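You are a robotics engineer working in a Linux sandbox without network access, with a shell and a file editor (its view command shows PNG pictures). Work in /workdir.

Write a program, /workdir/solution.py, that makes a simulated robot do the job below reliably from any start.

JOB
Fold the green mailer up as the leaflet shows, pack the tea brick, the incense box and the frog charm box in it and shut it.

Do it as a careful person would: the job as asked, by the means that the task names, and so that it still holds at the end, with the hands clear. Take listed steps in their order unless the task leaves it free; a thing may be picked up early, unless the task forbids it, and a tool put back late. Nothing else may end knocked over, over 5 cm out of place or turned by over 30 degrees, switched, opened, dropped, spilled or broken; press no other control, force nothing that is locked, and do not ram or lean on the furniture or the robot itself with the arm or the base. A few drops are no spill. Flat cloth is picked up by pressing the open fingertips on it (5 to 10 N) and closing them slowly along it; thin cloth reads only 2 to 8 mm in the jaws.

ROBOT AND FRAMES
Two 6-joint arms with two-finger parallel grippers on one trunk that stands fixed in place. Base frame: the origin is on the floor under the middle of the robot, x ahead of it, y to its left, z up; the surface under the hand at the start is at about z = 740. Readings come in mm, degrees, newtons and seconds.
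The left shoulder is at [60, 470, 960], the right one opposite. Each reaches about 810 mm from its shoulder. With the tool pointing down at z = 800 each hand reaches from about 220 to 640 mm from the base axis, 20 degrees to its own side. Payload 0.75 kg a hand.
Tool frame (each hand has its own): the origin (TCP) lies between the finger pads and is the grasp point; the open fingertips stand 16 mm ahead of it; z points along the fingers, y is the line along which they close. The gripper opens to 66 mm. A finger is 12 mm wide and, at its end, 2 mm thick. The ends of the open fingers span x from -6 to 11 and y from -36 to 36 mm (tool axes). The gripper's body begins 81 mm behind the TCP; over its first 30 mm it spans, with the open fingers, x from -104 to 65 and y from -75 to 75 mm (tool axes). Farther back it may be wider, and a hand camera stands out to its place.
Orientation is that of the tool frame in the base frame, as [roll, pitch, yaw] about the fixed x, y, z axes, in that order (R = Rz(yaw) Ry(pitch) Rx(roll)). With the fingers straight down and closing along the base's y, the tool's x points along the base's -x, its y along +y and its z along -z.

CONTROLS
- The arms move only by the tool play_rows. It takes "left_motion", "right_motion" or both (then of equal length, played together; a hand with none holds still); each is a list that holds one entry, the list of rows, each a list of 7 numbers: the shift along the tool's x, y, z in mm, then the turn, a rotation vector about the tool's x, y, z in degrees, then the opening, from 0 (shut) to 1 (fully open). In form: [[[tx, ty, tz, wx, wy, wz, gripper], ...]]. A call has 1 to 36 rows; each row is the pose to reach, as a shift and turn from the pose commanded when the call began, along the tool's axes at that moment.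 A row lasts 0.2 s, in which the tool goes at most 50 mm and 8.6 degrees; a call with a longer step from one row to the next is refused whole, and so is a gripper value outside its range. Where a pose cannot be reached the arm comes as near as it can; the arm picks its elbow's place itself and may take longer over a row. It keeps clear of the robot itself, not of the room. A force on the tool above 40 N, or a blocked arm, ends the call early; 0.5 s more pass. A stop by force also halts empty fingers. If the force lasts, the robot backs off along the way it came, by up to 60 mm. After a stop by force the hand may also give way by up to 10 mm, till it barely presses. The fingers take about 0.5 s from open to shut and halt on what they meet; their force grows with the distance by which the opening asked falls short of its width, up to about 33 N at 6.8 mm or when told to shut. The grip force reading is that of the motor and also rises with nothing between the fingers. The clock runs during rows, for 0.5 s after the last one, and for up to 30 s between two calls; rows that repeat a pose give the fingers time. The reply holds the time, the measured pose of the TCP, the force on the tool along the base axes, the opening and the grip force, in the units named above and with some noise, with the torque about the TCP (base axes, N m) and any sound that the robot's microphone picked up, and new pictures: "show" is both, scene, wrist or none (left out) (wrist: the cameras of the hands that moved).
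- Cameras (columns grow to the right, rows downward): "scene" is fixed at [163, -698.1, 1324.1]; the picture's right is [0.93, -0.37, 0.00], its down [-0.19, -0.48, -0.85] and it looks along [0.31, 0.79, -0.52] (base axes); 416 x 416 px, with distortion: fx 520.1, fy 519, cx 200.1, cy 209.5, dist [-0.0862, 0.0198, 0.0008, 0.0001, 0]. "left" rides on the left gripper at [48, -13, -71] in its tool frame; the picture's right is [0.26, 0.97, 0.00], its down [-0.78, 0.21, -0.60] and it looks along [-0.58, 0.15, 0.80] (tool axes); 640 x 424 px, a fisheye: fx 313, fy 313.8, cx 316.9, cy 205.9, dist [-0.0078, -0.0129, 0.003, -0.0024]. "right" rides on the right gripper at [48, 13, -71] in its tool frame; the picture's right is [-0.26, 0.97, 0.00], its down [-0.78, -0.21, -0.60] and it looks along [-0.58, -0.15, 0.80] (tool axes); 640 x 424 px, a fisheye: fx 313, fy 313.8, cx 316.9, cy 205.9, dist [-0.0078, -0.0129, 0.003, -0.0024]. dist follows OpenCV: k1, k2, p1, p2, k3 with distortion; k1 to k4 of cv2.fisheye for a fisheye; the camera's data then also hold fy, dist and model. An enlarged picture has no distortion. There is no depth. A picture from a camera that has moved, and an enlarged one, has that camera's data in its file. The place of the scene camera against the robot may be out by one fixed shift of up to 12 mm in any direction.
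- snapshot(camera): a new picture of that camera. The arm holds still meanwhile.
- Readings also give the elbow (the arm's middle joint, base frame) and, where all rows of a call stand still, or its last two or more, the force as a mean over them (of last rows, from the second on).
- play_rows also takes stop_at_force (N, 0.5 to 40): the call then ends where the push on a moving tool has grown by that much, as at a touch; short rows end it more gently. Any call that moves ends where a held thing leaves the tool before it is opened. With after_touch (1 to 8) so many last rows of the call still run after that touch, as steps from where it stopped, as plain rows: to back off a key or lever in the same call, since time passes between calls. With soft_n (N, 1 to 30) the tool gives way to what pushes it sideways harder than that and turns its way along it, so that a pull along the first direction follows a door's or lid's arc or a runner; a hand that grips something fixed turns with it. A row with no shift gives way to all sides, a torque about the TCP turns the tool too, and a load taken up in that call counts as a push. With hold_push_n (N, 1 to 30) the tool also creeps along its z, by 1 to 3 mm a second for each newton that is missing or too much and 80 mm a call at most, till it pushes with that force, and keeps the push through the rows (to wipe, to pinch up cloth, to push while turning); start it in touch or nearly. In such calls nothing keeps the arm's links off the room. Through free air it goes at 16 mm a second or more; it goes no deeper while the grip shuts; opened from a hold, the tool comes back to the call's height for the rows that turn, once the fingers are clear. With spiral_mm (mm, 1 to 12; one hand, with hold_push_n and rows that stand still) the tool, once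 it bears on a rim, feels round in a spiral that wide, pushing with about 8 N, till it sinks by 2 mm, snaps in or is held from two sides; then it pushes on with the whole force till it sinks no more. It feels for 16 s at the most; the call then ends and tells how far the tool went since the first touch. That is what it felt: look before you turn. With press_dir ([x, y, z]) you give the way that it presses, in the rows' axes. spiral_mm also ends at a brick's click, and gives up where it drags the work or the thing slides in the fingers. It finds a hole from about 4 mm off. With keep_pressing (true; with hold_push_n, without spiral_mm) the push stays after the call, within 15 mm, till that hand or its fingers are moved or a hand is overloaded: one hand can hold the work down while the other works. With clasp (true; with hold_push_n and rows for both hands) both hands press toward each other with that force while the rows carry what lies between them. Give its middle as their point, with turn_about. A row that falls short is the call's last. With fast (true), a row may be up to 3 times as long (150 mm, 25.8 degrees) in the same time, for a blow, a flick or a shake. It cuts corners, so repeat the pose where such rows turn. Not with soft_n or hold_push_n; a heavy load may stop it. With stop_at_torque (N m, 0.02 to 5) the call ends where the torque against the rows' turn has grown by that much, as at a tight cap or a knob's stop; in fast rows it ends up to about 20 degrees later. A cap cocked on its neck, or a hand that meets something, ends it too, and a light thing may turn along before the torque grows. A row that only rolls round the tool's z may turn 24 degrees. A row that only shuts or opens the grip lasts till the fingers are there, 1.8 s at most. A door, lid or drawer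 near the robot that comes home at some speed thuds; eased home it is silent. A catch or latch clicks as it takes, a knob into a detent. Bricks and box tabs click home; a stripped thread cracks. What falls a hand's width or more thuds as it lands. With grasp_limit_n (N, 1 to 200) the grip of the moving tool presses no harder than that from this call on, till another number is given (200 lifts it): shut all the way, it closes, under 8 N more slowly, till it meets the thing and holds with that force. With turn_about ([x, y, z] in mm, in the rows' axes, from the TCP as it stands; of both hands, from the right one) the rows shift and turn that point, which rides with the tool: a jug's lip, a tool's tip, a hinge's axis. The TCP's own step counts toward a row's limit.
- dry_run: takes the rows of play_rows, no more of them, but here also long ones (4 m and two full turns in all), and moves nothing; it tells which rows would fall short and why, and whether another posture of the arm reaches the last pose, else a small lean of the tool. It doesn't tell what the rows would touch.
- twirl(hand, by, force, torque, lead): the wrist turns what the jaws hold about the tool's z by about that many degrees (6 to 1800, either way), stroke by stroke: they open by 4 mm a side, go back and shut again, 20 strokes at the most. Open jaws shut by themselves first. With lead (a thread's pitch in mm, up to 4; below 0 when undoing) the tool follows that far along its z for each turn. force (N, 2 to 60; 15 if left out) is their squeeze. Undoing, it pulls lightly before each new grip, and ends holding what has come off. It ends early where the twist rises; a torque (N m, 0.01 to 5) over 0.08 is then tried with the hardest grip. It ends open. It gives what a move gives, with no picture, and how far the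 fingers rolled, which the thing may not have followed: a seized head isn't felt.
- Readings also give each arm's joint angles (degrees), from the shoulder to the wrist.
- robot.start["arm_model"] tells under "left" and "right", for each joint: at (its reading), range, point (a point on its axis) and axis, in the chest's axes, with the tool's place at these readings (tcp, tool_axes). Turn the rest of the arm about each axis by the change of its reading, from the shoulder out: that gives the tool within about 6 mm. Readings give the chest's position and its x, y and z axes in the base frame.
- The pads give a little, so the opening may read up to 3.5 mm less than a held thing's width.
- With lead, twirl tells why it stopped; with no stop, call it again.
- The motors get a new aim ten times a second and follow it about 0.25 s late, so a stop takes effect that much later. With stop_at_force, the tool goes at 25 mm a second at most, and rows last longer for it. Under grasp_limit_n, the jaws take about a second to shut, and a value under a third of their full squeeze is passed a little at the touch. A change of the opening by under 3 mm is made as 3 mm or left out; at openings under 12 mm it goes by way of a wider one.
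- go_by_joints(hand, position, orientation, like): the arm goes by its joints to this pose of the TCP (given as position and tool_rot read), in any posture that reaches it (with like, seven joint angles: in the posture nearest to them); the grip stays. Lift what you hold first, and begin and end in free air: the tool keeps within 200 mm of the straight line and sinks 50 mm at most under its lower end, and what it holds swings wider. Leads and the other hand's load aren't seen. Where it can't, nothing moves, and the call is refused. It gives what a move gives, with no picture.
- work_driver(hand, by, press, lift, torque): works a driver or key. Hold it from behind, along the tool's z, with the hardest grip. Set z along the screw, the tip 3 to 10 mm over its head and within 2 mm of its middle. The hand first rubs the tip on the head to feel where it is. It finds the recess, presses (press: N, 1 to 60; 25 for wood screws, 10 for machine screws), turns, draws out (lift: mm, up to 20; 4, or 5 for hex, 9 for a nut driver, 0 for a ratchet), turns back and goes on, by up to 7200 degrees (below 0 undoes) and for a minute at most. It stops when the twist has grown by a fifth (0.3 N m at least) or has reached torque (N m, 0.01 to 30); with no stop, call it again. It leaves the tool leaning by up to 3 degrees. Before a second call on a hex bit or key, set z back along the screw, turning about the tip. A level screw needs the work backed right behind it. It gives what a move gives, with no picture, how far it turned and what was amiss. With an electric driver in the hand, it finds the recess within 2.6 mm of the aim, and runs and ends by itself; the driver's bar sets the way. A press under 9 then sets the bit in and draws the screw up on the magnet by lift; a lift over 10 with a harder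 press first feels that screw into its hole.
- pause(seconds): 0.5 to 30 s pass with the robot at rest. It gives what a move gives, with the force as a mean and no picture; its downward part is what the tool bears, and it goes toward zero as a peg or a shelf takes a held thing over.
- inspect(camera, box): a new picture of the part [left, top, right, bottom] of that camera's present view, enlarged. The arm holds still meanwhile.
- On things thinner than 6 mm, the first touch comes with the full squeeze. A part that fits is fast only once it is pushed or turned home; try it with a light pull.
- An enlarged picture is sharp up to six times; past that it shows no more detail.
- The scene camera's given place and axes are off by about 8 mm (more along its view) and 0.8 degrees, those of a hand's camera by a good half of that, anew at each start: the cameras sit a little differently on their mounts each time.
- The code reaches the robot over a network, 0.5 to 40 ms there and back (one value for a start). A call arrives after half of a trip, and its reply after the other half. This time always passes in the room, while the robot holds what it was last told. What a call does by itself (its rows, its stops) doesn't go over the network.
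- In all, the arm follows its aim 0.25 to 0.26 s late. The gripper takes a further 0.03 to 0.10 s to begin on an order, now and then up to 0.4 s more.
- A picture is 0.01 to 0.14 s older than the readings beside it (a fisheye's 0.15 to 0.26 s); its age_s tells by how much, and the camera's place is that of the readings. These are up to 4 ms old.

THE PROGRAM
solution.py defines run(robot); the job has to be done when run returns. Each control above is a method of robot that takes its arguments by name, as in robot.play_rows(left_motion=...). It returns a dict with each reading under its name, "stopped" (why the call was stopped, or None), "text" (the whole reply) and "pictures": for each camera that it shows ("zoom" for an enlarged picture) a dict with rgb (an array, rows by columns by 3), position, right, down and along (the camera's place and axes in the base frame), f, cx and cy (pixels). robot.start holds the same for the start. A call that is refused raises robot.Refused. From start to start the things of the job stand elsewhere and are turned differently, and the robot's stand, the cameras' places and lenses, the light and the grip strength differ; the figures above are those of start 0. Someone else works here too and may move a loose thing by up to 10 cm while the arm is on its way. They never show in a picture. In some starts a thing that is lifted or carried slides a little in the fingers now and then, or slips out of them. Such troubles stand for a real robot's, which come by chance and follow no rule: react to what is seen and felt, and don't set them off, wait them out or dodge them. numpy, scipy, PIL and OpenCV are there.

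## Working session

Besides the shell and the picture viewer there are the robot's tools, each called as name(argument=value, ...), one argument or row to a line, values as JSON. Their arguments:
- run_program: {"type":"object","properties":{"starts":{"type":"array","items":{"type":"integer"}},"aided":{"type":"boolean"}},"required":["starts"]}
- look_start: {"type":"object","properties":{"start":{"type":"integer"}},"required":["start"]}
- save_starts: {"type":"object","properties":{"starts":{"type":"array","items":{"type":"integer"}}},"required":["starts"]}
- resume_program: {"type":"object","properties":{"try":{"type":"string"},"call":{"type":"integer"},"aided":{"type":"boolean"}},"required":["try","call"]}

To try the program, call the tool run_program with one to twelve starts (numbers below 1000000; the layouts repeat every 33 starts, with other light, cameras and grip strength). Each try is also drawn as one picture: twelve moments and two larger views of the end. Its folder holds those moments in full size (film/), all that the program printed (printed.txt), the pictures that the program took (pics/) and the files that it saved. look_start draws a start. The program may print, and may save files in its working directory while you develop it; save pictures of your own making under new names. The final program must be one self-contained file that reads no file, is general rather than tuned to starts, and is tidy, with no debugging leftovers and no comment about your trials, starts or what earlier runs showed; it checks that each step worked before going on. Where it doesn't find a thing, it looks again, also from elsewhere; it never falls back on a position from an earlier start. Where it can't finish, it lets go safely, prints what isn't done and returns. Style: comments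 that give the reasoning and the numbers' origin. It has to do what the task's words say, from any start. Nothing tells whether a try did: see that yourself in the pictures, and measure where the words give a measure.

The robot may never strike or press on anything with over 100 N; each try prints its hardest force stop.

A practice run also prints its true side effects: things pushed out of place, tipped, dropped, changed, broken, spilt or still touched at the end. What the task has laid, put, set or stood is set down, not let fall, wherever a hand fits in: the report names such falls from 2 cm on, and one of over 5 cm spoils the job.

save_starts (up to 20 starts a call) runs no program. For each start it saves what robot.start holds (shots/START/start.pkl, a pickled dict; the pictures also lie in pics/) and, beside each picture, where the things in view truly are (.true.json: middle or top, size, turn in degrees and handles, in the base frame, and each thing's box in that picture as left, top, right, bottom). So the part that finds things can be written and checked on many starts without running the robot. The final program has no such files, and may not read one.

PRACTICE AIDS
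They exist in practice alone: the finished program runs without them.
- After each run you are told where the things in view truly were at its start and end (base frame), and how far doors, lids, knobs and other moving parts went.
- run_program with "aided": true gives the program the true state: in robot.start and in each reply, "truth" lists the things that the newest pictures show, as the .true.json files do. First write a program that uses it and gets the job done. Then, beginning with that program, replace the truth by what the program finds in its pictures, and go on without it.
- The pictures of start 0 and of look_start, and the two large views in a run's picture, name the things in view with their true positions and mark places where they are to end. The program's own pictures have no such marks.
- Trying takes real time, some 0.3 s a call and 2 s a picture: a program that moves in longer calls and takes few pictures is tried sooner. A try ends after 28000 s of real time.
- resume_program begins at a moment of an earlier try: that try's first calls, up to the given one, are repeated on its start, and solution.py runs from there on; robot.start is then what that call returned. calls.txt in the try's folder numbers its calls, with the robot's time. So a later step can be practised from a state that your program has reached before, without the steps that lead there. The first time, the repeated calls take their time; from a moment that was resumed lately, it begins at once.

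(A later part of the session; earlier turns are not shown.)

```bash
cd /workdir/src; cat g_fold.py
```

```text
    # -- Helpers for all steps. Panels are named as for the left side: 1 is the own side, -1 the other.

    def key(self, name):
        return name if isinstance(name, str) else (name[0], name[1] * self.side)

    def fold(self, *names):
        return sum(self.mailer.folds[self.key(name)] for name in names)

    def shaped(self, shape):
        return self.mailer.changed({self.key(name): fold for name, fold in shape.items()})

    def expect(self, shape):
        self.mailer = self.shaped(shape)

    def placed(self, name, changes=()):
        return folded({**{panel: self.fold(panel) for panel in PANELS}, **dict(changes)})[name]

    def spot(self, name, point, changes=()):
        """Where a point of the flat blank's panel is, with the given creases changed."""
        axes, shift = self.placed(name, changes)
        return axes @ point + shift

    def riding(self, name, pose, changes=()):
        """A pose given against the flat blank's panel, carried along with it."""
        axes, shift = self.placed(name, changes)
        return Pose(axes @ pose.at + shift, axes @ pose.axes, pose.grip, axes @ pose.push)

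    def standing(self, without=()):
        """Points on whatever stands up from the table, save the named panels and items."""
        cloud = np.vstack([self.mailer.cloud([self.key(name) for name in without]),
                           *(points for name, points in self.things.items() if name not in without)])
        return cloud[cloud[:, 2] > TABLE + 8]

    def is_free(self, arm, stroke, need=6):
        """Whether the arm can make the stroke at ease, and without touching anything that stands."""
        ease, rows = self.rehearse(arm, stroke)
        cloud = self.obstacles(arm)
        cloud = cloud[cloud[:, 2] > TABLE + 8]
        return ease > 15 and all(hand_distance(*arm.pose(q), grip, cloud) > need for q, grip, _ in rows)

    def clearance(self, arm, stroke, cloud, avoid=np.zeros((0, 3))):
        """The least room in a stroke: at the joints, from deck, leaflet and table, from the cloud, and from the
        space that the other hand needs. Each is counted so that 15 is just enough."""
        room, rows = self.rehearse(arm, stroke)
        if room < 16:
            return room - 100
        for q, grip, _ in rows[::2]:
            at = arm.pose(q)
            points = hand_points(*at, grip)
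            room = min(room, deck_distance(points) + 5, leaflet_distance(points) + 30,
                       points[-len(BODY_POINTS):, 2].min() - TABLE + 10,
                       hand_distance(*at, grip, cloud) + 12, hand_distance(*at, grip, avoid) - 8)
        return room

    def choose(self, arm, strokes, without=PANELS, avoid=np.zeros((0, 3))):
        """Of the strokes {(look, lean aside, ...): parts}, the one that leaves the arm most room. It may touch the
        panels in `without`."""
        cloud = self.standing(without)
        scores = {stance: min(self.clearance(arm, sum(parts, []), cloud, avoid), 32) - abs(stance[1]) / 5
                  for stance, parts in strokes.items()}
        self.report('choose', max(scores, key=scores.get), max(scores.values()))
        return strokes[max(scores, key=scores.get)]

    def lift_off(self, arm, step=None):
        """Takes the force off, then the hand away: back along its fingers, unless told otherwise."""
        pose = self.aim(arm).moved(push=NONE)
        step = -50 * pose.axes[:, 2] if step is None else step
        self.go(arm, pose)
        self.go(arm, pose.moved(step / 5), pose.moved(step), speed=10)

    def let_go(self, arm):
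        held = self.aim(arm).moved(push=NONE)
        if arm.gap > 1:
            self.go(arm, held, held, *[held.moved(grip=max(arm.grip, .45))] * 3, grasp_limit_n=200)
        self.lift_off(arm)

    def stand_back(self, arm):
        self.swing(arm, vec(*self.WATCH), 1)

    def hands_off(self):
        for arm in self.arms.values():
            if arm.push.any():
                self.let_go(arm)
        for arm in self.arms.values():
            self.stand_back(arm)

    def press(self, arm, force):
        """Leans on what lies under the hand."""
        arm.goal = arm.q.copy()
        self.play({arm: [(arm.goal, arm.grip, -k * force * UP) for k in (.5, 1)]})
        if abs(arm.force[2] - force) > 4:
            self.play({arm: [(arm.goal, arm.grip, arm.push + np.clip(arm.force[2] - force, -8, 8) * UP)]})
        self.report('press', (self.frame.T @ arm.force).round())

    def check_hold(self):
        """A hand that takes hold drags the mailer a little; more than that means that it has missed."""
        was = self.mailer
        self.locate()
        if norm(self.mailer.origin - was.origin) > 15 or abs(wrap(self.mailer.yaw - was.yaw)) > 8:
            raise Trouble('the mailer is not where it was')

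    def pin(self, points, stroke, shapes=(), force=24, stay=False):
        """The other hand pins the blank to the table, at one of the points where it is clear of the own hand's
        stroke and of the shapes that the card will take."""
        card = np.vstack([self.standing(), *(self.shaped(shape).cloud() for shape in shapes)])
        spot = self.mailer.origin + self.frame @ vec(*points[0], CARD)[:3]
        card = card[(card[:, 2] > TABLE + 8) & (np.linalg.norm(card - spot, axis=1) > 14)]
        hand, held = self.sweep(self.own, stroke), self.aim(self.other)
        if held.push.any() and any(norm(held.at[:2] - point[:2]) < 12 for point in points):
            if hand_distance(*self.to_base(held), 0, card) > 6 and hand_distance(*self.to_base(held), 0, hand) > 22:
                return
        for arm in self.arms.values():
            if arm.push.any():
                self.let_go(arm)
        if not stay:
            self.stand_back(self.own)
        for pose in self.free_poses(self.other, points, hand, card)[:40]:
            down = [pose.moved(-height * pose.axes[:, 2]) for height in (50, 12, 0)]
            if self.is_free(self.other, down[:2], 1):
                self.report('pin', pose.at, pose.axes[:, 2], hand_distance(*self.to_base(pose), 0, card))
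                self.approach(self.other, down)
                self.go(self.other, down[1], speed=10)
                self.go(self.other, down[2], speed=2)
                self.press(self.other, force)
                return None if stay else self.check_hold()
        raise Trouble('no place to hold the blank')

    def slide(self, x, y, yaw):
        """Both hands press on the blank and slide it to a new place."""
        self.hands_off()
        self.face(1)
        step, spin = self.frame.T @ (vec(x, y, TABLE) - self.mailer.origin), wrap(yaw - self.mailer.yaw)
        shares = np.r_[0, steps(0, 1, 1 / max(norm(step) / 8, abs(spin) / 2.5, 1))]
        flat, strokes = self.fold('back') < 5, []
        for arm in (self.own, self.other):
            if flat:
                places = [(along, 115, CARD) for along in (0, 40, 85, 170)]
            elif arm.sign in self.locked:
                places = [(0, 85, 70)]
            else:
                places = [(0, out, CARD) for out in (175, 150, 50, 10) if out < SIDE or self.fold(*(
                    (name, arm.sign) for name, _ in SIDE_CREASES)) < 5]
            options, cloud = [], self.obstacles(arm)
            cloud = cloud[cloud[:, 2] > TABLE + 8]
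            for (along, out, height), look, lean, ahead in itertools.product(places, range(0, 360, 30), (0, 12, 24), (0, -12)):
                axes = upright(look, ahead, lean * arm.sign)
                stroke = [Pose(rz(spin * k) @ vec(along, out * arm.sign, height + 1) + step * k,
                               rz(-self.mailer.yaw if flat else spin * k) @ axes) for k in shares]
                moments = [self.to_base(stroke[k]) for k in (0, len(stroke) // 2, -1)]
                room = min(28, *(max(map(arm.ease, arm.postures(*at)), default=0) for at in moments))
                if room > 15:
                    # The blank may overhang the table's near edge, so it is pressed only where it is sure to lie.
                    room = min(room, hand_distance(*moments[0], 0, cloud[cloud[:, 2] > TABLE + height]) + 12,
                               *(min(deck_distance(hand_points(*at, 0)), at[0][0] - TABLE_EDGE + 5) for at in moments))
                if room > 15:
                    options.append((room - along / 100 + out / 100 + flat * lean / 10, stroke))
            for _, stroke in sorted(options, key=lambda option: -option[0]):
                path = [stroke[0].moved(-60 * stroke[0].axes[:, 2]), *stroke]
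                if self.rehearse(arm, path)[0] > 15 and self.is_free(arm, [path[0], path[1].moved(8 * UP)], 3):
                    break
            else:
                raise Trouble('the blank lies out of reach')
            self.report('slide', stroke[0].at, stroke[0].axes[:, 2])
            strokes.append(stroke)
            self.approach(arm, path)
        self.go_both(*([s[0].moved(-9 * s[0].axes[:, 2])] for s in strokes), speed=10)
        self.go_both(*([s[0].moved(-2 * UP), s[0].moved(push=-13 * UP)] for s in strokes), speed=2)
        # The table's friction would hold the soft arms back: it is fed forward.
        self.go_both(*([b.moved(push=arm.push + 5 * (b.at - a.at) / max(norm(b.at - a.at), 1)) for a, b in zip(s, s[1:])]
                       for s, arm in zip(strokes, self.arms.values())))
        self.peek('slid')
        self.go_both(*([s[-1].moved(push=-6 * UP), s[-1], s[-1], s[-1].moved(-60 * s[-1].axes[:, 2])] for s in strokes), speed=8)
        self.mailer = self.mailer.changed({'x': x, 'y': y, 'yaw': yaw})

    # -- Raising panels that lie flat

    def rim(self, flap, angle, height=0.):
        """The flap's edge, on its outer face, with the creases bent by `angle` in all."""
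        return self.spot(flap.panel, vec(*flap.edge, height), dict.fromkeys(flap.creases, angle / len(flap.creases)))

    def scoop(self, flap, top, hold, preload):
        """Lifts a flap that lies flat. One finger is set on the table beside its cut edge, and the jaws press it
        against that edge with a limited force, so that friction carries the edge up."""
        arm, way, first = self.own, flap.way, max(self.fold(*flap.creases), 0)

        def rise(angle):
            return self.rim(flap, angle, CARD / 2) - self.rim(flap, first, CARD / 2)

        beside = self.rim(flap, first) * (1, 1, 0) + 7 * way
        path = [60 * UP, NONE, rise(top / 2), rise(top), rise(top) + 40 * UP]
        stroke, = self.choose(arm, {stance: [[finger_at(beside + step, flap.tool(stance, 10), -way) for step in path]]
                                    for stance in STANCES})
        self.pin(hold, stroke, force=26)
        self.approach(arm, stroke)
        self.go(arm, stroke[1].moved(12 * UP), speed=10)
        self.go(arm, stroke[1].moved(-UP), speed=2)
        self.press(arm, 8)
        # The leaning jaw climbs as it closes, and would slip off the top of the edge: it is kept pressed down.
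        holder, start = self.aim(self.other), self.aim(arm).moved(grip=0)
        touch = min(3, .4 * preload)
        self.go(arm, *[start.moved(push=-10 * UP - touch * way * k) for k in (0, 0, 0, .5, 1, 1, 1)], grasp_limit_n=touch)
        if arm.gap < 30:
            raise Trouble('the finger missed the edge')
        start = start.moved(-(66 - arm.gap) / 2 * sin(10) * UP)
        # The table holds the blank with only a quarter of the holder's force, so the holder pushes back.
        self.go(self.other, holder.moved(push=holder.push + .6 * preload * way))
        self.go(arm, *[start.moved(push=-10 * UP - preload * way * k) for k in (.5, .75, 1, 1)], grasp_limit_n=.5 * preload)
        self.peek('loaded')
        lever = norm(rise(first + 60))
        angles = first + np.cumsum(np.minimum(np.arange(60) / 2, 4)) * 57.3 / lever  # a gentle start, then 4 mm a row
        self.go(arm, *(start.moved(rise(a), push=min((a - first) / 4, preload / 5) * flap.along(a + 90) - preload * flap.along(.6 * a))
                       for a in [*angles[angles < top], top]))
        self.peek('up')
        self.go_both([self.aim(arm).moved(push=NONE, grip=1)] * 3, [holder])
        self.go(arm, stroke[-1], speed=10, grasp_limit_n=200)
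        self.expect(dict.fromkeys(flap.creases, set_after(top) / len(flap.creases)))

    def behind(self, flap, look, angle, lean, depth, grip):
        """A finger behind the flap, its tip `depth` past the edge. Till the flap leans away from the finger, its
        edge bears on the finger's face: the pad, or with the jaws shut the flank, which tapers by 25 degrees."""
        face = 90 - lean + (0 if grip else 25)
        tip = self.rim(flap, angle) - depth * flap.along(max(face, angle))
        tip[2] = max(tip[2], 6)
        return finger_at(tip, flap.tool(look, lean), -flap.way, grip)

    def cam(self, flap, stance, angles, leans, depth, grip):
        """Poses that take a raised flap through the angles by its edge. `leans` pairs angles with the hand's lean."""
        poses = [self.behind(flap, stance, a, np.interp(a, *leans), depth, grip) for a in angles]
        start = poses[0].moved(10 * flap.way)
        return [start.moved(50 * UP), start, *poses]

    def arc(self, flap, stance, keys, grip=0):
        """Poses of a fingertip on a flap's outer face, through keys of distance from the crease, angle and lean."""
        crease = PANELS[flap.creases[0]][2]
        hinge = vec(*flap.edge, CARD / 2) * (1 - np.abs(flap.way)) + crease * flap.way
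        keys = np.array(keys, float)
        keys = [keys[0]] + [a + k * (b - a) for a, b in zip(keys, keys[1:]) for k in steps(0, 1, 5 / max(abs(b - a)[1], 5))]
        return [finger_at(hinge + radius * flap.along(angle) + 2.5 * flap.along(angle - 90), flap.tool(stance, lean),
                          -flap.way, grip) for radius, angle, lean in keys]

    def push_over(self, flap, hold, stances, stroke_for, forces=()):
        """Bends a wall over with the stroke, in the stance that suits it best, pressing it down before the way back."""
        there, back = self.choose(self.own, {stance: stroke_for(stance) for stance in stances})
        self.pin(hold, there + back, [dict.fromkeys(flap.creases, a) for a in steps(0, 165 if forces else 90, 15)])
        self.approach(self.own, there + back)
        self.go(self.own, *there, speed=12)
        self.peek('there')
        for force in forces:
            self.go(self.own, *[there[-1].moved(push=-k * force * UP) for k in (.8, 1, 1)])
            self.peek(force)
        self.go(self.own, *back, speed=12)
        self.expect(dict.fromkeys(flap.creases, 85))

    def lift_by(self, flap, crease, give, top, holds, last_lean):
        """Pinches a raised flap and pulls the panels that it hangs on up by it, about `crease`. That gives by some
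        degrees already while the flap is stood up."""
        arm, first = self.own, self.fold(*flap.creases) - 10
        shares = np.maximum([self.fold(name) for name in flap.creases], 1)
        angles = [self.fold(crease) + give, *steps(self.fold(crease) + give, top, 5)]
        leans = np.interp(angles, (0, top / 2, top), (10, 5, last_lean))
        shapes = [{crease: a, **dict(zip(flap.creases, (90 - lean - a) * shares / shares.sum()))} for a, lean in zip(angles, leans)]
        grasp = vec(*flap.edge, CARD / 2) - 24 * flap.way

        def strokes(stance):
            grab = self.cam(flap, stance, [first, *steps(first, 80, 4)], [(30, 80), (22, 10)], 24, .7)
            return grab, [Pose(self.spot(flap.panel, grasp, shape), flap.tool(stance, lean)) for shape, lean in zip(shapes, leans)]
        grab, pull = self.choose(arm, {stance: strokes(stance) for stance in STANCES})
        self.pin(holds[0], grab)
        self.approach(arm, grab + pull)
        self.go(arm, *grab[1:], speed=10)
        self.peek('cam')
        self.go(arm, *[finger_at(pull[0].at + 1.5 * flap.way, pull[0].axes, -flap.way, g) for g in (.6, .5, .4, .3, .2, .1, 0, 0)])
        self.expect(shapes[0])
        self.peek('pinched')
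        self.pin(holds[1], pull, shapes[::3], stay=True)
        self.go(arm, *pull, speed=12)
        self.peek('pulled')
        rest = pull[int(len(pull) * .6)]
        self.go(arm, *pull[:int(len(pull) * .6):-1], rest, rest.moved(grip=.8), rest.moved(grip=.8))
        self.go(arm, rest.moved(60 * UP, grip=.8))
        self.expect({**{name: shapes[0][name] / 2 for name in flap.creases}, crease: set_after(top)})

    # -- The front and back walls and their ears

    def raise_back(self):
        flap = Flap(['back'], 'back', (LID, -35))
        over = [(56, min(self.fold('back') - 5, 70), 62), (56, 75, 56), (56, 100, 35), (58, 135, 10), (59, 158, 0)]

        def stroke(stance):
            poses = self.arc(flap, stance, over)
            away = [poses[0].moved(vec(90, 0, 30)), poses[0].moved(vec(40, 0, 0))]
            return away + poses, poses[::-1] + away[::-1]
        self.push_over(flap, [(0, -145), (0, -152)], itertools.product((0, 45, -45, 90, -90, 112, -112), (0, 12, 24, 34)), stroke, (16, 23, 29))

    def raise_front(self):
        flap = Flap(['front'], 'front', (-117.8, -55))
        first = self.fold('front') - 10

        def stroke(stance):
            leans = [(60, 110, 135, 165), (12, 18, 28, 35)]
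            lift = self.cam(flap, stance, [first, *steps(first, first + 12, 2), *steps(first + 12, 100, 4)], leans, 14, 1)
            over = [(54, 104, 18), (57, 135, 28), (58, 158, 35)]
            back = self.arc(flap, stance, over[::-1] + [(54, 70, 18)], .45)
            return lift + self.arc(flap, stance, over, .45), back + [back[-1].moved(60 * UP)]
        self.push_over(flap, [(0, -145), (10, -152)], STANCES, stroke, (16, 23, 29))

    def fold_ear(self, wall, top):
        """Sweeps an ear in with the shut hand, which lies well over to pass under the lid's wing. The push ends low
        on the ear, where it has little leverage to bend the wall back."""
        arm, ear, way = self.own, (wall + ' ear', 1), PANELS[wall][1][0]
        first = min(self.fold(ear) - 25, -35)

        def stroke(look, leans, headings):
            poses = []
            for angle in [first, *steps(first, top, 6)]:
                shape = {ear: angle, wall: np.interp(angle, (-10, 50, 100, 150), (self.fold(wall), 85, 78, 68))}
                point = vec(way * (WALL + np.interp(angle, (80, 140), (27, 15))), EAR + 33, -2)
                axes = upright(look, 0, np.interp(angle, (60, top), leans))
                poses.append(Pose(self.spot(ear, point, shape), rz(way * np.interp(angle, (0, 70, top), headings)) @ axes))
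            leave = poses[:-int((top - 65) / 6):-1]
            return [poses[0].moved(-60 * poses[0].axes[:, 2]), *poses], leave + [leave[-1].moved(vec(0, 40, 40))]
        ends = {'back': [((55, 55), (-25, 5, 30)), ((55, 55), (-15, 10, 35))],
                'front': [((45, 35), (-8, 5, 25)), ((40, 25), (0, 15, 35))]}[wall]
        push, leave = self.choose(arm, {(look, 0, *end): stroke(look, *end) for look in range(0, 360, 30) for end in ends},
                                  ['front', 'back', ear])
        self.pin(BASE_POINTS + [(0, -125)], push + leave)
        self.approach(arm, push + leave)
        self.go(arm, *push, speed=10)
        self.peek('in')
        self.go(arm, *leave)
        self.expect({ear: set_after(top), wall: min(self.fold(wall), 70)})

    def stand_back_wall(self):
        """Folding the ears has bent the back wall out again: a push on the lid's wing stands it up."""
        first = self.fold('back') - 12

        def stroke(stance):
            axes = rz(-28) @ upright(stance[0], 0, 60 + stance[1] / 2)
            poses = [Pose(self.spot(('wing', 1), vec(WALL + 112, 116, -2), {'back': a}), axes) for a in [first, *steps(first, 96, 4)]]
            return [poses[0].moved(-50 * axes[:, 2]), *poses], [poses[-6], poses[-6].moved(-50 * axes[:, 2])]
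        self.push_over(Flap(['back'], 'back', (LID, 0)), BASE_POINTS + [(0, -125)], itertools.product(range(0, 360, 30), ASIDE), stroke)

    # -- The side walls

    def hold_front(self, avoid, depth=17, force=10):
        """The other hand pinches the front wall, stands it upright and bears down on it, which holds the whole box."""
        arm, first = self.other, self.fold('front')

        def stroke(look, aside):
            # As far out as the finger's flank, which widens by 25 degrees, still misses the side wall.
            y = -74 - depth * sin(aside) / cos(aside) + (3 + .47 * depth / cos(aside)) / cos(aside)

            def at(angle, grip=0.):
                pose = Pose((-117.8 + depth, y, CARD / 2), ry(-90) @ upright(look, 0, aside), grip)
                return self.riding('front', pose, {'front': angle})
            enter = at(first, .45)
            return [enter.moved(-45 * enter.axes[:, 2]), enter, at(first), at(first)], [at(a) for a in [first, *steps(first, 91, 3)]]
        strokes = {(look, 0, aside): stroke(look, aside) for look in (90, -90) for aside in (-25, -33, -40, -46)}
        enter, pull = self.choose(arm, strokes, ['front'], avoid)
        self.approach(arm, enter + pull)
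        self.go(arm, *enter, speed=10)
        self.go(arm, *pull, *[pull[-1].moved(push=-force * UP)] * 2, speed=4)
        self.expect({'front': 91})
        self.peek('front held')
        self.check_hold()

    def roll_strokes(self):
        """Poses in which a finger stands the side up, and those in which the inner finger then takes the inner wall
        down into the box while the outer one comes in behind the side wall."""
        def pose(side, top, inner, reach, lean, clear, force):
            shape = list(zip(SIDE_CREASES, (side, top, inner)))
            point = self.spot(('inner', 1), vec(reach / 5 - 14, INNER + reach, -1), shape)
            across = self.spot(('side', 1), vec(0, TOP, -clear), shape) - point
            gap = max(across @ vec(0, cos(lean), -sin(lean)), across[1] / cos(lean))
            push = force * self.placed(('inner', 1), shape)[0] @ vec(0, .4, 1)
            return finger_at(point, turn(-6 * Y) @ upright(180, 0, lean), Y, np.clip(gap / 66, 0, 1), push)

        def through(*keys):
            return [pose(*a + k * (b - a)) for a, b in zip(keys, keys[1:]) for k in steps(0, 1, 6 / np.abs(b - a).max())]
        # Of the two creases at the top, the one that gives first takes most of the bend, and the tab goes home only
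        # if that is shared. So the finger bears close to the fold till the first crease is square. The tab then
        # scrapes over the floor, and would jam there unless the finger is low on the wall and rises as it closes.
        keys = [vec(90, 10, 55, 12, 26, 15, 2.5), vec(90, 14, 75, 13, 26, 6, 6), vec(90, 50, 62, 15, 26, 1.5, 4),
                vec(90, 85, 64, 19, 24, 1.5, 4), vec(90, 80, 75, 59, -5, 1.5, 0), vec(90, 70, 108, 59, -5, -3, 0)]
        side, top, inner = (self.fold(name) for name in SIDE_CREASES)
        if top + inner < 70:
            first = vec(side - 5, top, inner, 11, 15, 15, 0)
            rise = [pose(*first).moved(vec(0, 42, 75)), pose(*first).moved(42 * Y), pose(*first), *through(first, keys[0])]
            return rise, through(*keys)
        # An inner wall that has been rolled before would jam on the ears, so the outer finger does the lifting.
        rise = [finger_at(self.spot(('side', 1), vec(-12, TOP - np.interp(a, (55, 90), (3, 12)), -1.5), {('side', 1): a}),
                          pose(*keys[2]).axes, -Y) for a in [side - 5, *steps(side - 5, 90, 5)]]
        return [rise[0].moved(vec(0, 14, 50)), rise[0].moved(12 * Y), *rise], [pose(*keys[2]), *through(*keys[2:])]

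    def roll_side(self):
        """Rolls the inner wall over, squeezes it to the side wall and presses both down till the tab clicks."""
        arm = self.own
        if self.fold(*SIDE_CREASES[1:]) < 165:
            self.locked.discard(self.side)
        if not self.other.push.any() or self.aim(self.other).at[2] < 30:
            self.hands_off()
            self.locate()
            rise, roll = self.roll_strokes()
            self.hold_front(self.sweep(arm, rise + roll + [roll[-1].moved(90 * UP, grip=.5)]), force=14)
        rise, roll = self.roll_strokes()
        self.approach(arm, rise + roll)
        self.go(arm, *rise, speed=10)
        self.peek('stood')
        self.go(arm, *roll, speed=4)
        self.peek('over')
        clamp = Pose((-2, 85, 14), turn(-6 * Y) @ upright(180))
        self.go(arm, roll[-1].moved(grip=0), roll[-1].moved(grip=0), clamp, clamp)
        self.go(arm, clamp, clamp, *(clamp.moved(push=-force * UP) for force in (10, 18, 24, 24)), grasp_limit_n=10)
        self.peek('down')
        self.go(arm, clamp, clamp)
        self.go(arm, *(clamp.moved(grip=grip) for grip in (.2, .3, .4, .5, .5)), grasp_limit_n=200)
        self.lift_off(arm, 90 * UP)
        self.expect(dict(zip(SIDE_CREASES, (90, 78, 102))))
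        self.check_hold()
        if self.fold(*SIDE_CREASES[1:]) < 165:
            return
        top = Pose((0, 83, 70), turn(-12 * Y) @ upright(180, 0, 8))
        self.approach(arm, [top.moved(40 * UP), top])
        self.go(arm, top.moved(10 * UP))
        self.go(arm, top, speed=2)
        for force in (12, 21, 27):
            self.go(arm, *[top.moved(push=-force * UP)] * 2)
            self.peek(force)
            if force > 20 and self.side in self.locked:
                break
        self.lift_off(arm)
        if self.side in self.locked:
            self.expect(dict.fromkeys([*SIDE_CREASES, 'front', 'back', ('front ear', 1), ('back ear', 1)], 90))
            self.let_go(self.other)
```

```bash
cd /workdir/src; cat h_shut.py i_pack.py j_plan.py k_look.py
```

```text
    # -- The lid

    def fold_tuck(self, top):
        """Pinches the tuck flap from the side and rolls it over. A mere push would bend the lid's crease instead."""
        arm, first, rest = self.own, self.fold('tuck'), set_after(top)

        def stroke(look, slant):
            def at(angle, grip=0.):
                pose = Pose((TUCK + 33, 46, CARD / 2), rz(-slant) @ upright(look, 0, 90), grip)
                return self.riding('tuck', pose, {'tuck': angle})
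            enter, leave = at(first, .5), at(rest, .5)
            return ([enter.moved(-55 * enter.axes[:, 2]), enter, at(first), at(first)], [at(a) for a in steps(first, top, 5)],
                    [*(at(a) for a in steps(top, rest, 8)), leave, leave, leave.moved(-55 * leave.axes[:, 2])])
        strokes = {(look, 0, slant): stroke(look, slant) for look in (0, 180) for slant in (10, 20, 30)}
        enter, roll, leave = self.choose(arm, strokes, ['tuck'])
        tuck = [self.shaped({'tuck': a}).cloud([name for name in PANELS if name != 'tuck']) for a in (60, 90, top)]
        self.hold_front(np.vstack([self.sweep(arm, enter + roll + leave), *tuck]), 22, 18)
        self.approach(arm, enter + roll + leave)
        self.go(arm, *enter, speed=10)
        self.peek('pinched')
        self.go(arm, *roll)
        self.peek('rolled')
        self.go(arm, *leave, speed=10)
        self.expect({'tuck': rest})
        self.let_go(self.other)

    def fold_wing(self, top):
        """One finger takes the wing round till it nearly lies on the lid, while the other backs the lid."""
        arm, wing = self.own, ('wing', 1)
        first = self.fold(wing) - 15

        def stroke(look, lean):
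            poses = []
            for angle in [first, *steps(first, top, 6)]:
                point = self.spot(wing, vec(LID + 52, WING + np.interp(angle, (40, 120), (46, 36)), -.5), {wing: angle})
                behind = self.spot('lid', vec(LID + 52, 0, -np.interp(angle, (90, 130), (12, .5))))[0]
                axes = rz(np.interp(angle, (0, 80), (-25, 0))) @ upright(look, 0, lean)
                poses.append(finger_at(point, axes, X, np.clip((behind - point[0]) / 66, 0, 1)))
            leave = poses[:-int((top - 65) / 6):-2]
            return [poses[0].moved(-50 * poses[0].axes[:, 2]), *poses], leave + [leave[-1].moved(vec(0, 45, 30))]
        strokes = {(look, 0, lean): stroke(look, lean) for look in (90, -90) for lean in (50, 60, 70)}
        push, leave = self.choose(arm, strokes, ['lid', wing])
        self.hold_front(self.sweep(arm, push + leave), 26, 18)
        self.approach(arm, push + leave)
        self.go(arm, *push, speed=10)
        self.peek('wing')
        self.go(arm, *leave)
        self.expect({wing: set_after(top)})
        self.let_go(self.other)

    def shut(self):
        """One finger bends the tuck flap in while the other pushes the lid down."""
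        arm, lid, first = self.own, self.fold('lid'), self.fold('tuck') - 15

        def stroke(look, aside, y):
            def wedge(lid, tuck):
                shape, lean = {'lid': lid, 'tuck': tuck}, np.interp(lid, (0, 50, 72), (0, -18, -25))
                point = self.spot('tuck', vec(TUCK + np.interp(lid, (50, 72), (34, 22)), y, -.5), shape)
                normal, on_lid = self.placed('lid', shape)[0][:, 2], self.spot('lid', vec(TUCK, y, -.5), shape)
                gap = (on_lid - point) @ normal / (ry(lean)[:, 0] @ normal) + np.interp(tuck, (60, 100), (15, 0))
                push = -UP * np.interp(tuck, (first + 15, first + 40), (0, 2.5))
                return finger_at(point, ry(lean) @ upright(look, 0, aside), X, np.clip(gap / 66, 0, 1), push)
            poses = [wedge(lid, tuck) for tuck in [first, *steps(first, 118, 6)]]
            poses += [wedge(angle, np.interp(angle, (50, 72), (118, 106))) for angle in steps(lid, 72, 3)]
            last = poses[-1]
            on_lid = self.placed('lid', {'lid': 72})
            point = on_lid[0].T @ (last.at + last.axes[:, 1] * np.sign(last.axes[0, 1]) * 33 * last.grip - on_lid[1])
            press = [finger_at(self.spot('lid', point, {'lid': angle}), ry(np.interp(angle, (72, 78), (-25, 3))) @ upright(look, 0, aside),
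                               -X, np.interp(angle, (72, 75, 80), (last.grip, last.grip + .05, 1)), -5 * UP) for angle in steps(72, 90, 1.5)]
            return [poses[0].moved(-50 * poses[0].axes[:, 2]), *poses], press
        strokes = {(look, 0, aside, y): stroke(look, aside, y) for look in (90, -90) for aside in (10, 20, 30) for y in (-30, -10)}
        carry, press = self.choose(arm, strokes, ['lid', 'tuck', 'front'])
        self.pin([(10, -85, 70)], carry + press, [{'lid': a, 'tuck': 115} for a in (30, 60, 90)], 26)
        self.approach(arm, carry + press)
        self.go(arm, *carry[:-8], speed=10)
        self.peek('carried')
        self.go(arm, *carry[-8:], speed=10)
        self.peek('entered')
        self.go(arm, *press, speed=8)
        self.peek('down')
        for force in (12, 20):
            self.go(arm, *[press[-1].moved(push=-force * UP)] * 2)
        self.peek('pressed')
        self.expect({'lid': 90, 'tuck': 90})
        self.hands_off()

    # -- The three small boxes

    LEAN = 13  # of the hand in the mailer: its camera then misses the lid, and its fingers the front wall, by 5 mm
    LEANS = (LEAN, 0, 26)  # on the open table

    def holding(self, at, yaw, lean=LEAN, grip=0.):
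        """The hand on an item whose underside's middle is `at`. It holds it 4 mm behind the middle, 5 mm up."""
        return Pose(at + rz(yaw) @ vec(4, 0, 5), rz(yaw) @ upright(180, -lean), grip)

    def local(self, item):
        return self.frame.T @ (item.at - self.mailer.origin), item.yaw - self.mailer.yaw

    def carries(self, item, to, yaws, leans):
        """The best way to take the item to a place, at one of the yaws: room, arm, and poses from above the item
        to above the place. It is carried low, so that it cannot fall far."""
        at, yaw = self.local(item)
        cloud, best, low = self.standing([item.name]), (0, None, None), 24 * UP
        for arm, lean, first in itertools.product(self.arms.values(), leans, (yaw, yaw + 180)):
            grasp = self.holding(at, first, lean, (item.size[1] + 20) / 66)
            enter = [grasp.moved(80 * UP), grasp, grasp]
            room = min(self.clearance(arm, enter, cloud), 30) - abs(lean - self.LEAN) / 6
            room += np.clip(clutter_distance(hand_points(*self.to_base(grasp), 1)) / 20, -4, 0)
            if room <= max(best[0], 13):
                continue
            for last, order in itertools.product(yaws, (1, 3, 1 / 3)):
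                short = wrap(last - first)
                for spin in (short, short - 360 * np.sign(short)):
                    way = [self.holding(at + k * (to - at) + low, first + k ** order * spin, lean, item.size[1] / 66)
                           for k in np.linspace(0, 1, 13 + int(abs(spin) / 8))]
                    if room - abs(spin) / 90 > best[0]:
                        score = min(room, self.clearance(arm, enter + way, cloud)) - abs(spin) / 90
                        best = max(best, (score, arm, enter + way), key=lambda option: option[0])
        return best

    def drag(self, item):
        """Draws an item that lies too far off for a grip nearer, with a fingertip on its top."""
        at, _ = self.local(item)
        arm = self.arms[1 if item.at[1] > 0 else -1]
        cloud = np.vstack([self.mailer.cloud(), *(points for name, points in self.things.items() if name != item.name)])
        around = KDTree(cloud[cloud[:, 2] < TABLE + 25, :2])

        def merit(step):
            room = min(around.query((item.cloud() + k * step)[:, :2])[0].min() for k in (.3, .65, 1))
            return 5 * min(room, 14) - norm((item.at + step - (450, 300 * arm.sign, TABLE)))
        step = self.frame.T @ max((length * rz(way)[:, 0] for way in range(90, 271, 15) for length in (35, 65)), key=merit)
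        top, back = at + item.size[2] * UP, self.frame.T @ (arm.shoulder - item.at)

        def stroke(look, lean):
            pose = Pose(top, rz(atan2(back[1], back[0])) @ upright(look, lean))
            return [pose.moved(50 * UP), pose.moved(10 * UP), pose], [pose.moved(step), pose.moved(step + 50 * UP)]
        strokes = {(look, lean): stroke(look, lean) for look in range(0, 360, 45) for lean in (15, 25, 35, 45, 55)}
        down, away = self.choose(arm, strokes, [item.name])
        self.approach(arm, down + away)
        self.go(arm, down[1])
        self.go(arm, down[2], down[2].moved(push=-7 * UP), speed=2)
        self.go(arm, away[0].moved(push=-7 * UP + step / 35), speed=6)
        self.peek_arm(arm, 'dragged')
        self.lift_off(arm, 50 * UP)
        item.at = item.at + self.frame @ step
        self.things[item.name] = item.cloud()
        self.find_items()

    def pick(self, item, to, yaws, leans):
        """Takes the item up and carries it to just above a place; returns the arm that holds it."""
        for _ in range(6):
            room, arm, poses = self.carries(item, to, yaws, leans)
            self.report('carry', item.name, arm and arm.name, room)
            if room < 13:
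                self.drag(item)
                continue
            self.stand_back(self.arms[-arm.sign])
            self.approach(arm, poses)
            was = item.at, item.yaw
            self.look_at(item, arm)
            if norm(item.at - was[0]) < 2 and abs(wrap(2 * (item.yaw - was[1]))) < 6:
                break
        else:
            raise Trouble(f'the {item.name} cannot be gripped')
        grasp = poses[1]
        self.go(arm, grasp.moved(20 * UP))
        self.go(arm, grasp, speed=5)
        self.go(arm, *[grasp.moved(grip=0)] * 6, grasp_limit_n=8)
        self.peek_arm(arm, 'gripped')
        if abs(arm.gap - item.size[1]) > 6:
            raise Trouble(f'the {item.name} is not in the jaws')
        arm.load = item
        del self.things[item.name]
        self.go(arm, *(pose.moved(grip=0) for pose in poses[3:]), slips=False)
        self.peek_arm(arm, 'carried')
        return arm

    def release(self, arm, spare):
        """Opens the jaws by so many mm and goes up."""
        item, pose = arm.load, self.aim(arm).moved(grip=min((arm.gap + spare) / 66, 1))
        arm.load, heading = None, atan2(*(self.frame @ pose.axes[:, 1])[1::-1]) - 90
        item.at, item.yaw = self.mailer.origin + self.frame @ (pose.at * (1, 1, 0)) - 4 * rz(heading)[:, 0], heading
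        self.go(arm, pose, pose, grasp_limit_n=200)
        self.go(arm, pose.moved(20 * UP), pose.moved(85 * UP), speed=8)
        self.things[item.name] = item.cloud()

    def move(self, item, to, yaw):
        arm = self.pick(item, to, (yaw, yaw + 180), self.LEANS)
        self.go(arm, self.aim(arm).moved(-24 * UP), speed=4, slips=False)
        self.release(arm, 18)
        self.look_at(item, arm)

    def needed_room(self, slant):
        """Points of the table that the blank will pass over, or on which the fingers will work."""
        now, slant = vec(self.mailer.x, self.mailer.y, self.mailer.yaw), vec(*slant)
        square, shares = vec(*SQUARE_PLACE), np.linspace(0, 1, 9)
        clouds = [Mailer(*now + k * (slant - now)).cloud() for k in shares]
        clouds += [Mailer(*slant + k * (square - slant), {'back': 90}).cloud() for k in shares]
        clouds.append(block_points(vec(-145, -50, 0), vec(305, 50, 1)) @ rz(slant[2]).T + (*slant[:2], TABLE))
        clouds.append(block_points(vec(-60, -370, 0), vec(40, 370, 1)) + (*square[:2], TABLE))
        cloud = np.vstack(clouds)
        return KDTree(cloud[cloud[:, 2] < TABLE + 25, :2])

    def is_in_the_way(self, item, needed):
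        return needed.query(item.cloud()[:, :2])[0].min() < 9

    def free_places(self, item, needed):
        """Places (point, yaw) on the item's side of the work where it is out of the way, the best first."""
        others = KDTree(np.vstack([points for name, points in self.things.items() if name != item.name])[:, :2])
        moved, options = Item(item.name, *item.size), []
        for x, y, moved.yaw in itertools.product(range(290, 571, 10), range(-320, 341, 10), range(0, 180, 45)):
            # Behind the left end of the work stands a tall cover, which the hand has to miss.
            if y * item.at[1] > 0 and abs(y) > 150 and (x < 420 or -320 < y < 260):
                moved.at = vec(x, y, TABLE)
                points = moved.cloud()[:, :2]
                room = min(needed.query(points)[0].min(), others.query(points)[0].min() - 10,
                           points[:, 0].min() - TABLE_EDGE + 8, 610 - points[:, 0].max(), 28)
                if room > 13:
                    options.append((room - norm(moved.at - item.at) / 40, moved.at, moved.yaw))
        return [option[1:] for option in sorted(options, key=lambda option: -option[0])]

    def set_aside(self, item, needed):
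        self.hands_off()
        self.face(1)
        for at, yaw in self.free_places(item, needed)[:60:6]:
            to, yaw = self.frame.T @ (at - self.mailer.origin), yaw - self.mailer.yaw
            if self.carries(item, to, (yaw, yaw + 180), self.LEANS)[0] > 13:
                self.report('aside', item.name, at, yaw + self.mailer.yaw)
                return self.move(item, to, yaw)
        self.drag(item)

    def put_in(self, item, y, height):
        """Sets the item down in the mailer, its long side along x."""
        self.hands_off()
        side = 1 if item.at[1] > 0 else -1
        beside = vec(-15, 270 * side, 0)
        if self.carries(item, beside, [0], [self.LEAN])[0] < 16:
            self.report('aside', 'regrip', item.name)
            self.move(item, beside, 0)  # to be gripped anew, the way that the mailer takes it
        arm = self.pick(item, beside, [0], [self.LEAN])
        self.locate()
        place = self.holding(vec(4, y, CARD + height), 0)
        self.go(arm, self.holding(vec(-15, 170 * side, 40), 0), self.holding(vec(-15, 150 * side, 84), 0),
                self.holding(vec(-5, y, 84), 0), self.holding(vec(4, y, 80), 0), slips=False)
        self.peek_arm(arm, 'over')
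        self.go(arm, place.moved(22 * UP), speed=10, slips=False)
        self.go(arm, place, speed=4)
        self.peek_arm(arm, 'down')
        self.release(arm, 3.5 if height else 5)
        self.look_at(item, arm)
        self.peek_arm(arm, 'left')

    def push_aside(self, item, side):
        """The fingers are 27 mm thick at the rim, so they can set a thing down only near the middle. The shut jaws,
        leaning away from it, then push it toward its side, but leave 12 mm there for the lid's wing."""
        self.hands_off()
        arm, (at, _) = self.arms[-side], self.local(item)
        axes, half = turn(side * 15 * X) @ upright(180, -self.LEAN), item.size[1] / 2
        first = Pose((at[0] + 2, at[1] - side * (half + 11), CARD + 4), axes)
        last = Pose((at[0] + 2, side * (67.5 - 2 * half - 5.5), CARD + 4), axes)
        stroke = [first.moved(85 * UP), first.moved(25 * UP), first, last]
        self.approach(arm, stroke)
        self.go(arm, stroke[1])
        self.go(arm, first, last, speed=4)
        self.peek_arm(arm, 'pushed')
        back = last.moved(-6 * side * Y)
        self.go(arm, back, back.moved(25 * UP), speed=6)
        self.go(arm, back.moved(60 * UP), self.holding(vec(4, 0, 85), 0, grip=1))
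        item.at = self.mailer.origin + self.frame @ vec(at[0], side * (67.5 - half), CARD)
        self.look_at(item, arm)
        self.peek_arm(arm, 'left')

    # -- The steps in their order

    def recover(self):
        """After a step has gone wrong: whatever is carried is set down, and both hands back off."""
        for arm in self.arms.values():
            try:
                if arm.load and arm.gap > 20:
                    self.put_back(arm)
                arm.load = None
                if not np.allclose(arm.goal, self.WATCH, atol=3):
                    self.let_go(arm)
            except Trouble:
                self.anchor(arm)
        self.hands_off()

    def put_back(self, arm):
        """Lowers the item that the arm carries to the table, or to the mailer's floor if it is over that."""
        pose = self.aim(arm)
        if abs(pose.at[0]) < 100 and 45 < abs(pose.at[1]) < 150:
            pose = pose.moved(Y * (170 * np.sign(pose.at[1]) - pose.at[1]))
        self.go(arm, pose, pose.moved((CARD + 5 - pose.at[2]) * UP), speed=6)
        self.release(arm, 5)

    def achieve(self, what, *stages, tries=3, look=None):
        """Works through the stages (action, test), looking after each action which is the last whose test holds.
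        An action is told how often it has been tried."""
        tried = [0] * len(stages)
        while True:
            (look or self.locate)()
            stage = max((k + 1 for k, (_, test) in enumerate(stages) if test()), default=0)
            self.report_stage(what, stage, tried)
            if stage == len(stages):
                return
            if tried[stage] == tries:
                raise Trouble(what)
            try:
                if not look:
                    self.keep_in_place()
                stages[stage][0](tried[stage])
            except Trouble as trouble:
                self.report_trouble(trouble)
                self.recover()
                if look:
                    self.locate()
                    self.find_items()
            tried[stage] += 1

    def bent_by(self, angle, *creases):
        return lambda: self.fold(*creases) >= angle

    def place_blank(self, x, y, yaw):
        side, self.station = self.side, None
        self.achieve('sliding the mailer into place', (lambda _: self.slide(x, y, yaw), lambda: self.astray(x, y, yaw) < 1),
                     tries=5)
        self.station = x, y, yaw
        self.face(side)

    def astray(self, x, y, yaw):
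        return max(norm(self.mailer.origin - (x, y, TABLE)) / 8, abs(wrap(self.mailer.yaw - yaw)) / 3)

    def keep_in_place(self):
        """The strokes leave the arms little to spare, so a mailer that has strayed is brought back."""
        if self.station and self.astray(*self.station) > 2.2:
            self.place_blank(*self.station)

    def make_room(self):
        """The blank is laid aslant, so that both its ends are in reach, and what lies in the way is set aside. If there
        is no place for that yet, there is one once the blank has moved."""
        def bother(slant):
            needed = self.needed_room(slant)
            return abs(wrap(slant[2] - self.mailer.yaw)) / 25 + sum(
                1 if self.free_places(item, needed) else 4 for item in self.items if self.is_in_the_way(item, needed))
        slant = min(SLANT_PLACES, key=bother)
        for _ in range(2):
            needed = self.needed_room(slant)
            for item in self.items:
                self.achieve(f'setting the {item.name} aside', (lambda _: self.set_aside(item, needed), lambda: not (
                    self.is_in_the_way(item, needed) and self.free_places(item, needed))), look=lambda: None)
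            if self.astray(*slant) < 1:
                break
            self.place_blank(*slant)
            self.find_items()
        self.station = slant

    def raise_walls(self):
        """A crease keeps only half of its bend, so each wall is bent nearly flat onto the base."""
        near = -1 if self.mailer.yaw > 0 else 1
        self.face(near)
        self.achieve('lifting the front wall', (lambda n: self.scoop(FRONT_FLAP, 50, [(22, 35)], 12 + 1.5 * n),
                                                self.bent_by(12, 'front')), tries=6)
        self.mark('front1')
        self.face(-near)
        on_lid, on_side = [(160, -10), (150, -10), (140, -10)], [(0, -145), (0, -152)]
        self.achieve('raising the back wall',
                     (lambda n: self.scoop(TUCK_FLAP, 50, on_lid, 10 + 3 * n), self.bent_by(12, 'tuck')),
                     (lambda _: self.lift_by(TUCK_FLAP, 'back', 0, 120, [on_lid, on_side], -12), self.bent_by(40, 'back')),
                     (lambda _: self.raise_back(), self.bent_by(74, 'back')), tries=4)
        self.mark('back')
        self.place_blank(*SQUARE_PLACE)
        self.mark('square')
        self.achieve('raising the front wall', (lambda _: self.raise_front(), self.bent_by(74, 'front')))

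    def fold_ears(self):
        for side, wall in itertools.product((1, -1), ('back', 'front')):
            self.face(side)
            self.achieve('folding the ears in', (lambda _: self.fold_ear(wall, 170), self.bent_by(78, (wall + ' ear', 1))))
        self.mark('ears')

    def make_sides(self):
        self.achieve('standing the back wall up', (lambda _: self.stand_back_wall(), self.bent_by(81, 'back')))
        for side in (1, -1):
            self.face(side)
            self.achieve('raising the side walls and rolling them in',
                         (lambda n: self.scoop(INNER_FLAP, 66, [(12, 10), (6, 0), (6, -20), (0, -20)], 10 + 2 * n),
                          self.bent_by(15, *SIDE_CREASES[1:])),
                         (lambda _: self.lift_by(Flap(SIDE_CREASES[1:], ('inner', 1), (-10, INNER_END)), ('side', 1), 7, 70,
                                                 [BASE_POINTS] * 2, 0), self.bent_by(18, ('side', 1))),
                         (lambda _: self.roll_side(), lambda: self.side in self.locked and self.fold(*SIDE_CREASES) > 255))
            self.mark(f'side{side}')
        self.hands_off()

    def is_inside(self, item):
        return np.abs(self.local(item)[0][:2] / (WALL, EAR)).max() < 1

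    def pack(self):
        self.face(1)
        self.locate()
        self.find_items()
        for item, y, side in zip(self.items, (18, -23, -5), (1, -1, 0)):
            stages = [(lambda _: self.put_in(item, y, 0 if side else 8), lambda: self.is_inside(item))]
            if side:
                stages.append((lambda _: self.push_aside(item, side),
                               lambda: self.is_inside(item) and side * self.local(item)[0][1] + item.size[1] / 2 > 64.5))
            self.achieve(f'packing the {item.name}', *stages, look=lambda: None)
        self.hands_off()

    def close_lid(self):
        self.face(1)
        self.achieve('folding the tuck flap', (lambda n: self.fold_tuck(112 + 8 * n), self.bent_by(45, 'tuck')))
        self.mark('tuck')
        for side in (1, -1):
            self.face(side)
            self.achieve('folding the wings', (lambda n: self.fold_wing(171 + n), self.bent_by(86, ('wing', 1))))
        self.mark('wings')
        self.face(1)
        self.achieve('shutting the lid', (lambda _: self.shut(), self.bent_by(85, 'lid')))

    # -- Looking

    def locate(self):
        """The free hands step back and look where the mailer is and how it is folded."""
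        free = [arm for arm in self.arms.values() if not (arm.push.any() or arm.load)]
        for arm in free:
            self.stand_back(arm)
        if self.stirred:
            self.see_mailer([self.photo(arm) for arm in free])
            self.stirred = False

    def find_items(self):
        for arm in self.arms.values():
            self.swing(arm, vec(*self.SEARCH[0]), 1)
            self.see_items(self.photo(arm))
            self.stand_back(arm)
```

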